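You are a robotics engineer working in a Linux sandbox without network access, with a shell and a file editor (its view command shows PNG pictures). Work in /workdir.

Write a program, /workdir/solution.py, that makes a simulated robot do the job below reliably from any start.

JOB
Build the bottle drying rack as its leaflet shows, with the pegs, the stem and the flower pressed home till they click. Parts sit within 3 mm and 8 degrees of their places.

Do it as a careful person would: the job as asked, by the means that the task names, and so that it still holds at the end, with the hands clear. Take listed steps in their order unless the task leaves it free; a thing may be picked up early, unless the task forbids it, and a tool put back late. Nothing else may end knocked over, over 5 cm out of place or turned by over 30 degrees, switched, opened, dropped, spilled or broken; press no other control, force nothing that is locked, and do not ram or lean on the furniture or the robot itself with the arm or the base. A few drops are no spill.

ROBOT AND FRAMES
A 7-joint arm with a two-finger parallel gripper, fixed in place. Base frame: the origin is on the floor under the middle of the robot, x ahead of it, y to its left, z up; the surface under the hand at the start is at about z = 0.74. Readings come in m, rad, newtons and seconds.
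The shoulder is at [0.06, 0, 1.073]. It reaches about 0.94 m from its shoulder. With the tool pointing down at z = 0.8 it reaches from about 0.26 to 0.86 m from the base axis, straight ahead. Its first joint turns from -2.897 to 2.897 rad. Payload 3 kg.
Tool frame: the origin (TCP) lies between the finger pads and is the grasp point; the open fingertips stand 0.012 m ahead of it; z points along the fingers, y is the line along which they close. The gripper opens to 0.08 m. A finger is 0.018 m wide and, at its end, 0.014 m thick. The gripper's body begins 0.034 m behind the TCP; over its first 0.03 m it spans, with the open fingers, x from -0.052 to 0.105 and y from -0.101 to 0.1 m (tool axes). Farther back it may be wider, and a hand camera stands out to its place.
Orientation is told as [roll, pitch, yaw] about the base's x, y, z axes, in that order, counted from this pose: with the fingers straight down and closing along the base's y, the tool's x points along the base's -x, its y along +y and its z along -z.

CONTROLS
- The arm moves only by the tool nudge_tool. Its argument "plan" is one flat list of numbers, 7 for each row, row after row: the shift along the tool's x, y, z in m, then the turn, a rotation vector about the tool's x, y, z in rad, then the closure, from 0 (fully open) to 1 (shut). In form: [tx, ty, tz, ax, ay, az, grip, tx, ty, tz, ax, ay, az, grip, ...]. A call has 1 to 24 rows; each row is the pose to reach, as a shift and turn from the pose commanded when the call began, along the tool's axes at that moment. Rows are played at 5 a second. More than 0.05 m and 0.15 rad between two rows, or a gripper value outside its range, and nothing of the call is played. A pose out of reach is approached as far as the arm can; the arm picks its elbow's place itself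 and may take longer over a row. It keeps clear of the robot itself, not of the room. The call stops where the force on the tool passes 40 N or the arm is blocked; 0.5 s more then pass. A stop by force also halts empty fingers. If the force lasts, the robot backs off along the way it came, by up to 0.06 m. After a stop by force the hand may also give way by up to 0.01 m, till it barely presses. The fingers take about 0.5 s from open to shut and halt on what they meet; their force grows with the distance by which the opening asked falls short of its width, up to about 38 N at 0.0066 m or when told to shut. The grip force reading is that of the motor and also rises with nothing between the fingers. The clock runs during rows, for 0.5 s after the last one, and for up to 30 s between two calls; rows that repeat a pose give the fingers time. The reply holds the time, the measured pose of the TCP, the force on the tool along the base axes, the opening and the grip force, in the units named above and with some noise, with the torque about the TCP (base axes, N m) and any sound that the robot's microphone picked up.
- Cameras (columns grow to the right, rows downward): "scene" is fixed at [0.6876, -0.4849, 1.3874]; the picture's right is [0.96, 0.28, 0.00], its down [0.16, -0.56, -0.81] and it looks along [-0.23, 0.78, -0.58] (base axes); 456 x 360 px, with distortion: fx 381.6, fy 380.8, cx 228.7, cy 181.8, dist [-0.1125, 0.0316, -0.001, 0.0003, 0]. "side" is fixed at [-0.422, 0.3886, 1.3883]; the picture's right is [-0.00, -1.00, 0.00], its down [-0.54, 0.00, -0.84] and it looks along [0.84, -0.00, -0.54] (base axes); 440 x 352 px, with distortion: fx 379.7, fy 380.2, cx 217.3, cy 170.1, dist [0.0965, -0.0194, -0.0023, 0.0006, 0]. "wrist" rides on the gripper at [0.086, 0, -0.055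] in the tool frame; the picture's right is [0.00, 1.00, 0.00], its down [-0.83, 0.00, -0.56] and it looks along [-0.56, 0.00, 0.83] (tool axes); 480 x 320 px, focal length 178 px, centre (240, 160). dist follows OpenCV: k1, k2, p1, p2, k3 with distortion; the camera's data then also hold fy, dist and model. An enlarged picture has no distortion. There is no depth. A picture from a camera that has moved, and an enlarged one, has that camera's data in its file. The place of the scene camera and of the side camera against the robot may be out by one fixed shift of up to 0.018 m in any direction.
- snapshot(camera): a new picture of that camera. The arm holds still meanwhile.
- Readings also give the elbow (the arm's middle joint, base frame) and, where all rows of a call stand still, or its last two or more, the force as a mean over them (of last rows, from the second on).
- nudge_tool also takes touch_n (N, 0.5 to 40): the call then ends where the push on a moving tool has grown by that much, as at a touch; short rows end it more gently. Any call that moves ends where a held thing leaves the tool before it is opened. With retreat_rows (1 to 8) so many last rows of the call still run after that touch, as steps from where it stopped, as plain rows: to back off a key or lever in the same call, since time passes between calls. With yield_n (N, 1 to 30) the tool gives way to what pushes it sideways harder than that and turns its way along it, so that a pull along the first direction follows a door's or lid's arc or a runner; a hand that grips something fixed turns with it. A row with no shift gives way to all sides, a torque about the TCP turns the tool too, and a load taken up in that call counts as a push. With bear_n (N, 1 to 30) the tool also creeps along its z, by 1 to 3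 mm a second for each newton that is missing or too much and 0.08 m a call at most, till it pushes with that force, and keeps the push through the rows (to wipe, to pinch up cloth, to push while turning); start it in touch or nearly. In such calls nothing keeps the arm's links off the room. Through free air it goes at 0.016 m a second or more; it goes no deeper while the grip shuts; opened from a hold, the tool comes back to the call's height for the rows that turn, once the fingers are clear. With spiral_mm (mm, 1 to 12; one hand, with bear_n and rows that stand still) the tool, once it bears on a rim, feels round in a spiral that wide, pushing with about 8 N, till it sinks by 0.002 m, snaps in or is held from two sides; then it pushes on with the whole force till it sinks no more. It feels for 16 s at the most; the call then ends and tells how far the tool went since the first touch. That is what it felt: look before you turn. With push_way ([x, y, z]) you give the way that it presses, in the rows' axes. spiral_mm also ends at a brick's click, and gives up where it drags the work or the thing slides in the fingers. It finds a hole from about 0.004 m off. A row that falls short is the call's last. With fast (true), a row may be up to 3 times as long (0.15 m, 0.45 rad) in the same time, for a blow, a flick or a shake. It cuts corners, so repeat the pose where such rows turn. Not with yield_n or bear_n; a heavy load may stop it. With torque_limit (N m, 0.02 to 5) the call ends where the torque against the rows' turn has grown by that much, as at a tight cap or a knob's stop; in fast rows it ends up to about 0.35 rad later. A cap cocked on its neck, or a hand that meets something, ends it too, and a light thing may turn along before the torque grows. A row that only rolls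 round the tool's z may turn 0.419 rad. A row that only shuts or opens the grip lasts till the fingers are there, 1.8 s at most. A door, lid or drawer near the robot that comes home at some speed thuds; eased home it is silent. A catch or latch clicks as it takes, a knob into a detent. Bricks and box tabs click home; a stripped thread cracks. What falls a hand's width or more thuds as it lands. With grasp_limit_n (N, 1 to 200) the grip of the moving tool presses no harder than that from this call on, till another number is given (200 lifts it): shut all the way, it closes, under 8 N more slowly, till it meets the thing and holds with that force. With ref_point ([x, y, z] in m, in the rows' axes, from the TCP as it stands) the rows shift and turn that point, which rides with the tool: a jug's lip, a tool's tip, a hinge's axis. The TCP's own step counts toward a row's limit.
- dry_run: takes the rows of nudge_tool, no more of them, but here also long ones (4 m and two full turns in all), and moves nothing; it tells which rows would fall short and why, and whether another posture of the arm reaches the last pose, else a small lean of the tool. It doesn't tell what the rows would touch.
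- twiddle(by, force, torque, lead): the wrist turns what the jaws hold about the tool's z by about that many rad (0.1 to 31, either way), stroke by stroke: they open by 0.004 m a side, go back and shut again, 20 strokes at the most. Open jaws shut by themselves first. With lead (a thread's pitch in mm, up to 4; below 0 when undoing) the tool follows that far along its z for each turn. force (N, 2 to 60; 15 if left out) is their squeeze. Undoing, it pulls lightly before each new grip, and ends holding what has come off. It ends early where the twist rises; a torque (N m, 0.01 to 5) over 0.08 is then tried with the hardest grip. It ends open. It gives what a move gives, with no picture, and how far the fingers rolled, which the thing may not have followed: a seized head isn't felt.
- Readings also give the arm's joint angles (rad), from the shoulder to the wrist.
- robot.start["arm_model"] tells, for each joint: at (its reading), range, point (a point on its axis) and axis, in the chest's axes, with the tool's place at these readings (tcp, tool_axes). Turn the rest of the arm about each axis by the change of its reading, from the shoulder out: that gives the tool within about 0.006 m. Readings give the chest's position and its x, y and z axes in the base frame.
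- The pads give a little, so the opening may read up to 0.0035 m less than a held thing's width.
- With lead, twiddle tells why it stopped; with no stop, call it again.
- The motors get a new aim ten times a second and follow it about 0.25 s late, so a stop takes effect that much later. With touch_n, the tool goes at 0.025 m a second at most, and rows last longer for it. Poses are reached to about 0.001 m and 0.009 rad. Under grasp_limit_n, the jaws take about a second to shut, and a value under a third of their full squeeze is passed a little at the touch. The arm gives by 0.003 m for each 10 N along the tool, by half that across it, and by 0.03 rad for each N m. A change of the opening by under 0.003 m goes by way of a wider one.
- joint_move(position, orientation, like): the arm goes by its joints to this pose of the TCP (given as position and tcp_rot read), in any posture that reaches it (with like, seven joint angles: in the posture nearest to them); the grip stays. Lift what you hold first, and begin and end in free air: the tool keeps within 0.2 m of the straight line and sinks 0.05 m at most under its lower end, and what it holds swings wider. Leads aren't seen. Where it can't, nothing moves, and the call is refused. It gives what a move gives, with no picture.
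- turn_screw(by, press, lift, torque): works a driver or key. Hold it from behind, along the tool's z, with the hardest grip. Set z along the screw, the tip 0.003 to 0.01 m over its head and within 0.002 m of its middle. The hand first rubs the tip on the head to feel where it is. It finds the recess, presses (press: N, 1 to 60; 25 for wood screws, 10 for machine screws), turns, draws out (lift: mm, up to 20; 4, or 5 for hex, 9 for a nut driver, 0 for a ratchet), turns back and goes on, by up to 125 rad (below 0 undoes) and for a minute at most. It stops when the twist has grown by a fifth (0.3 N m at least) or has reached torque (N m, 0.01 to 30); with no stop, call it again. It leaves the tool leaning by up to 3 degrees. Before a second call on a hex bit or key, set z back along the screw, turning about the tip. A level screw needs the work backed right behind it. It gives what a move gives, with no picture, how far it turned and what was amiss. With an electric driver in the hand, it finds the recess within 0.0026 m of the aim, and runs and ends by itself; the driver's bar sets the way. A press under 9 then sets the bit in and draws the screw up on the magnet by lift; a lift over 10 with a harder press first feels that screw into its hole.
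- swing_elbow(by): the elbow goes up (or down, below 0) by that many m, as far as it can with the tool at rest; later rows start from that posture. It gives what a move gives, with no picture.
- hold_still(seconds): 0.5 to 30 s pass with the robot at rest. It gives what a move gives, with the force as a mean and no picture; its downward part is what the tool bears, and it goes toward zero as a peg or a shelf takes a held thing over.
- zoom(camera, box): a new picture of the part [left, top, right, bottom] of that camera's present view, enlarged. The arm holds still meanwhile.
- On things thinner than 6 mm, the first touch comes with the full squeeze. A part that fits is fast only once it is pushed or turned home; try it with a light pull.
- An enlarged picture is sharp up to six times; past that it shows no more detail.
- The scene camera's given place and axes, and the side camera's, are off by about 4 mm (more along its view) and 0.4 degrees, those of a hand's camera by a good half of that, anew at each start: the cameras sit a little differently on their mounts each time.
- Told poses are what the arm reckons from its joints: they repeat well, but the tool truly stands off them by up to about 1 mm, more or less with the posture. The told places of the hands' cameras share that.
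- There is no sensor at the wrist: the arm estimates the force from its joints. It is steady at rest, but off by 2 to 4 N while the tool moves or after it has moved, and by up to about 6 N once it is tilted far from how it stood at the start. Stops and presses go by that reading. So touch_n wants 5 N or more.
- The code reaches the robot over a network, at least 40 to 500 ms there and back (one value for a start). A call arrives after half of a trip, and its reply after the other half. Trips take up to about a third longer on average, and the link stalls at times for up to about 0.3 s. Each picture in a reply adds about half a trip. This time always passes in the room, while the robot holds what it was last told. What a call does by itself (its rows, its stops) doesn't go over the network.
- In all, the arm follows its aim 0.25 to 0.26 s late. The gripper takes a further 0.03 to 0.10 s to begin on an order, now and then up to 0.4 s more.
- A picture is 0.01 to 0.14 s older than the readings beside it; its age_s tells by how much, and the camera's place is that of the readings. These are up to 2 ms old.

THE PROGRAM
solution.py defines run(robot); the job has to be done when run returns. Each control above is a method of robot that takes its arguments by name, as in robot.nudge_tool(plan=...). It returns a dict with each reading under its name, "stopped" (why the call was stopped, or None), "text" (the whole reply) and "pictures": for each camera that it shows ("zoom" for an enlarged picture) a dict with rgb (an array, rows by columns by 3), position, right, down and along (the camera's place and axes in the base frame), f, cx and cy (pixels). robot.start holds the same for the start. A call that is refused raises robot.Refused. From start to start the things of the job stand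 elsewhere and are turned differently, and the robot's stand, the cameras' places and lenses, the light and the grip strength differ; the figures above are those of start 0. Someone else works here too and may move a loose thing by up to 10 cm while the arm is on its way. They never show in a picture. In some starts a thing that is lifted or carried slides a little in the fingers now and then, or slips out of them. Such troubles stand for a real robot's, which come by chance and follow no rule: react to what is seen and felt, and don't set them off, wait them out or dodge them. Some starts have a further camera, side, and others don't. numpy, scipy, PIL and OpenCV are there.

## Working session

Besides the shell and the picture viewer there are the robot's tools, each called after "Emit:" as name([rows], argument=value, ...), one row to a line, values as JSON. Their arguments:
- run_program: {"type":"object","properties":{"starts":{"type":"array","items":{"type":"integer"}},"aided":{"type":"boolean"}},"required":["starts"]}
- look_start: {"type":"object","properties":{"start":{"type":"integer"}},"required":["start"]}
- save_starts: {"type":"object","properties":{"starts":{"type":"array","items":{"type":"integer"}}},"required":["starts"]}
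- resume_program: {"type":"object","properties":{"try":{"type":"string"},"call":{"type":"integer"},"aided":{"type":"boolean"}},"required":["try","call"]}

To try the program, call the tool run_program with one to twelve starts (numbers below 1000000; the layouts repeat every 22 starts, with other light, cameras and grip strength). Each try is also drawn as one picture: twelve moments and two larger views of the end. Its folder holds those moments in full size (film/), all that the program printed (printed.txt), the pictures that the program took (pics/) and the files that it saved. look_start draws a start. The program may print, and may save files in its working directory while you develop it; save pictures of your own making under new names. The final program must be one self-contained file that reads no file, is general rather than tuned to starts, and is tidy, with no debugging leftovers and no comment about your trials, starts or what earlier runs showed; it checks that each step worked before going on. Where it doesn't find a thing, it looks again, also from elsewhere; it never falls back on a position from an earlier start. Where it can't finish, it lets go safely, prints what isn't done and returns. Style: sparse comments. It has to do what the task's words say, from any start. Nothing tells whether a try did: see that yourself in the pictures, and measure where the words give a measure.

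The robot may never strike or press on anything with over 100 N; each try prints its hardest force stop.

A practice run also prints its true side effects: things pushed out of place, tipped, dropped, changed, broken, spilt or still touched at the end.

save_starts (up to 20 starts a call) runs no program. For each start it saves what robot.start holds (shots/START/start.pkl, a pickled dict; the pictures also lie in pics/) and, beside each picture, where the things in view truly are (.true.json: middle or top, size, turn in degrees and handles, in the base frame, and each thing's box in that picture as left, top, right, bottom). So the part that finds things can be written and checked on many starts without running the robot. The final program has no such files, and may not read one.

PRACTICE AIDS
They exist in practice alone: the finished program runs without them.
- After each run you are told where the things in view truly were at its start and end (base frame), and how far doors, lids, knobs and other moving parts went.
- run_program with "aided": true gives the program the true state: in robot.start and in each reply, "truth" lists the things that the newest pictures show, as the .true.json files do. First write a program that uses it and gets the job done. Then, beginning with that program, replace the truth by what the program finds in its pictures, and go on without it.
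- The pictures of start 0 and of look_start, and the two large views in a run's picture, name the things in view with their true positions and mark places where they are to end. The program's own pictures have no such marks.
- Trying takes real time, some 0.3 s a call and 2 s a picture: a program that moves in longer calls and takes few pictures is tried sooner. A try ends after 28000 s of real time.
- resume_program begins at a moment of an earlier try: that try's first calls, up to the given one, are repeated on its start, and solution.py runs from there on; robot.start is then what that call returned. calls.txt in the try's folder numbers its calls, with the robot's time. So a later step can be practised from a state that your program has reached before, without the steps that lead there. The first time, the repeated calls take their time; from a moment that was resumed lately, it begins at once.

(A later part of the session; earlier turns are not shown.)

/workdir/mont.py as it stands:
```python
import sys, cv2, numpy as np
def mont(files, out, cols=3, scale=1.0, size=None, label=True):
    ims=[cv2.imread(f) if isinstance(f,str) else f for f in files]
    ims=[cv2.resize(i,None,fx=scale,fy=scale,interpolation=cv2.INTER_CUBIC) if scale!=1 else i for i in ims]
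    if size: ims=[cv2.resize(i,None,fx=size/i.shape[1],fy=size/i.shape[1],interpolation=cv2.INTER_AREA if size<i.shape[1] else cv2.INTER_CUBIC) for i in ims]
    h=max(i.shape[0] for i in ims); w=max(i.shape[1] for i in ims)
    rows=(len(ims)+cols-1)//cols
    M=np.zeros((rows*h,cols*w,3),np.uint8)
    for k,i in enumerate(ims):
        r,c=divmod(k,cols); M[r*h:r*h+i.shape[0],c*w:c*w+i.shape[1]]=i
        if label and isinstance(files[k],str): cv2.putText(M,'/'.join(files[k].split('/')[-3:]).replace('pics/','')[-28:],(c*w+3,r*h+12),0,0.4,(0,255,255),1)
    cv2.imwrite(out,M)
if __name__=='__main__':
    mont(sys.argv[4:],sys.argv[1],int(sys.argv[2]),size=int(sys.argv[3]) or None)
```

View /workdir/v/a.png

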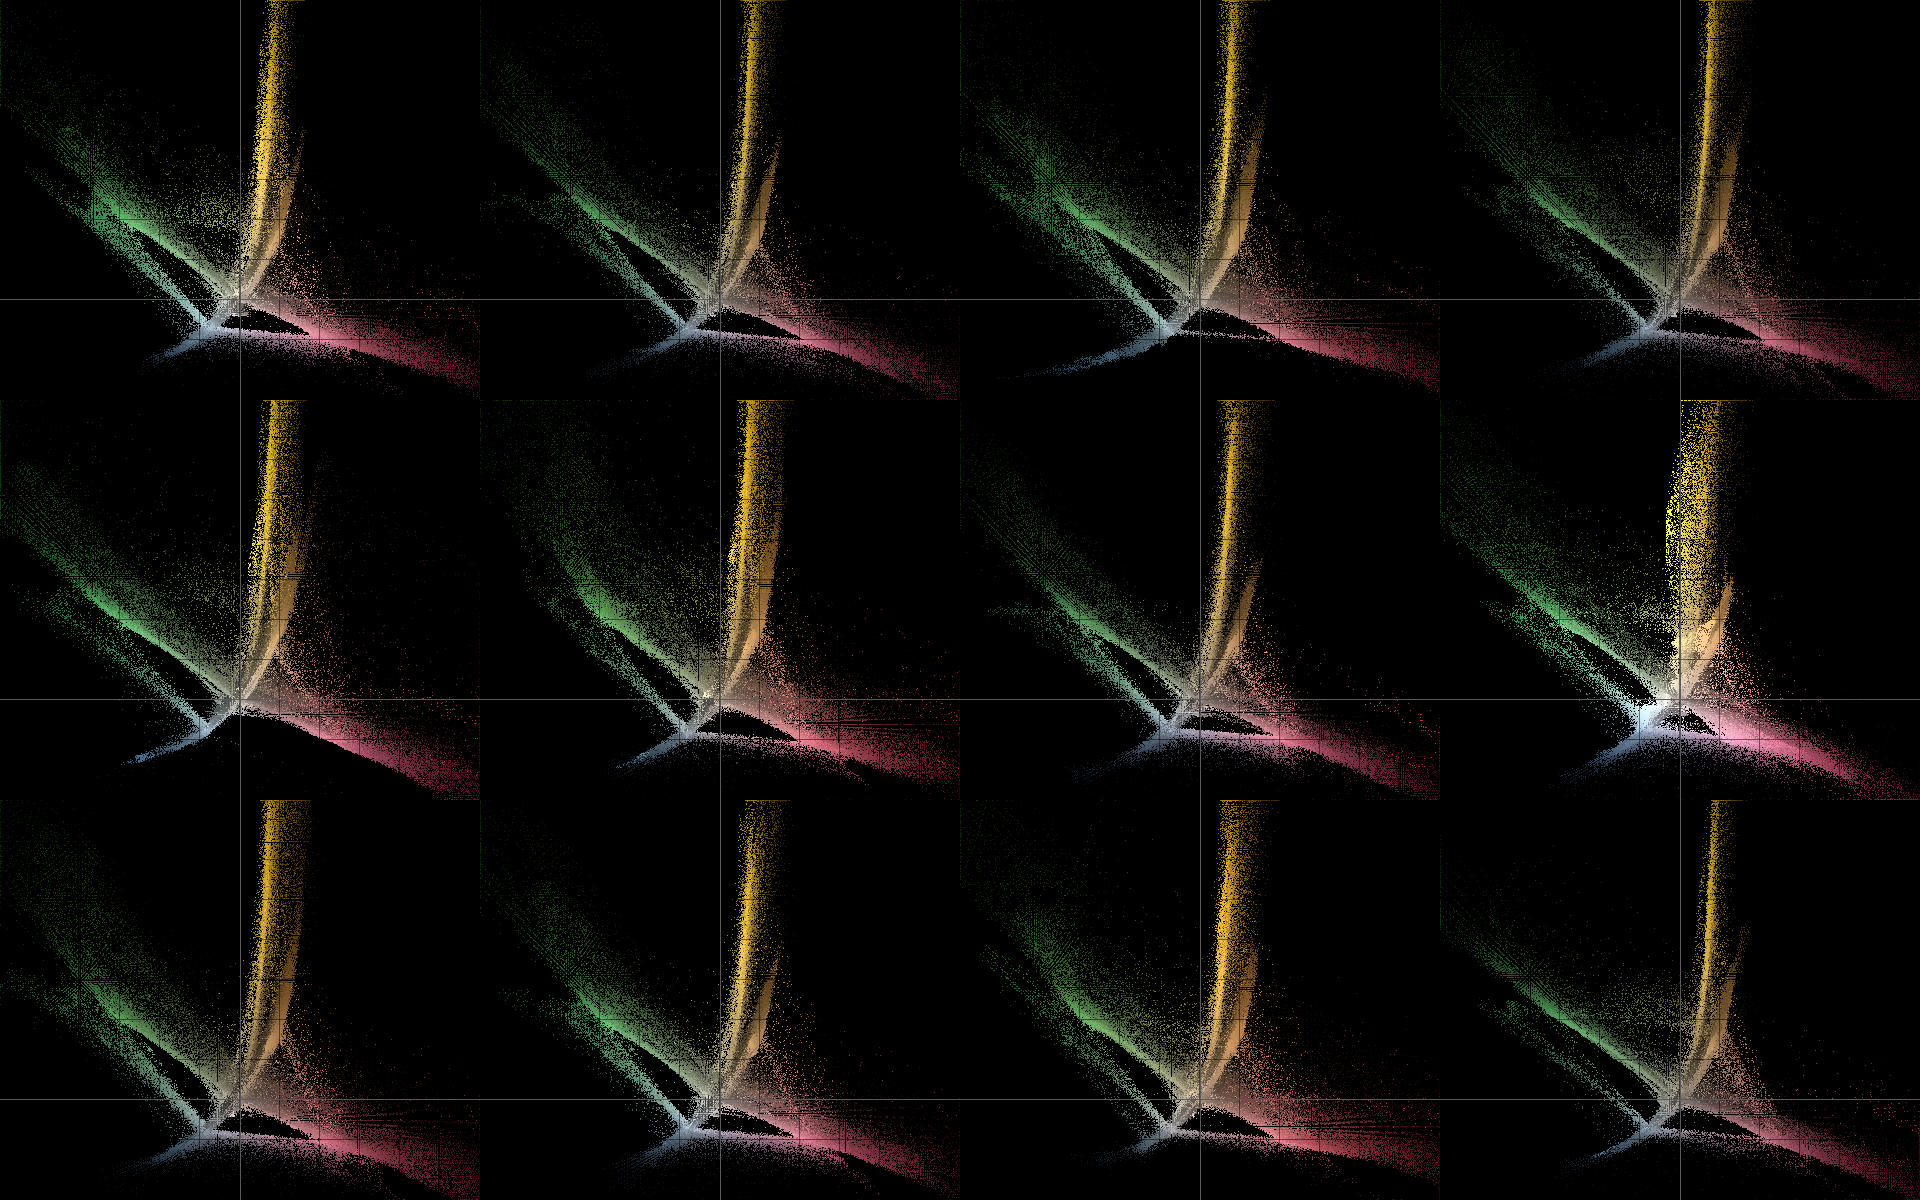

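```bash
cd /workdir && python3 mont.py v/a.png 4 480 $(ls runs/007_start1/pics/*.png | tail -20) && python3 mont.py v/b.png 4 480 $(ls runs/009_start1/pics/*zoom.png | head -8) $(ls runs/010_start1/pics/*zoom.png | head -12)
```

```text
(no output)
```

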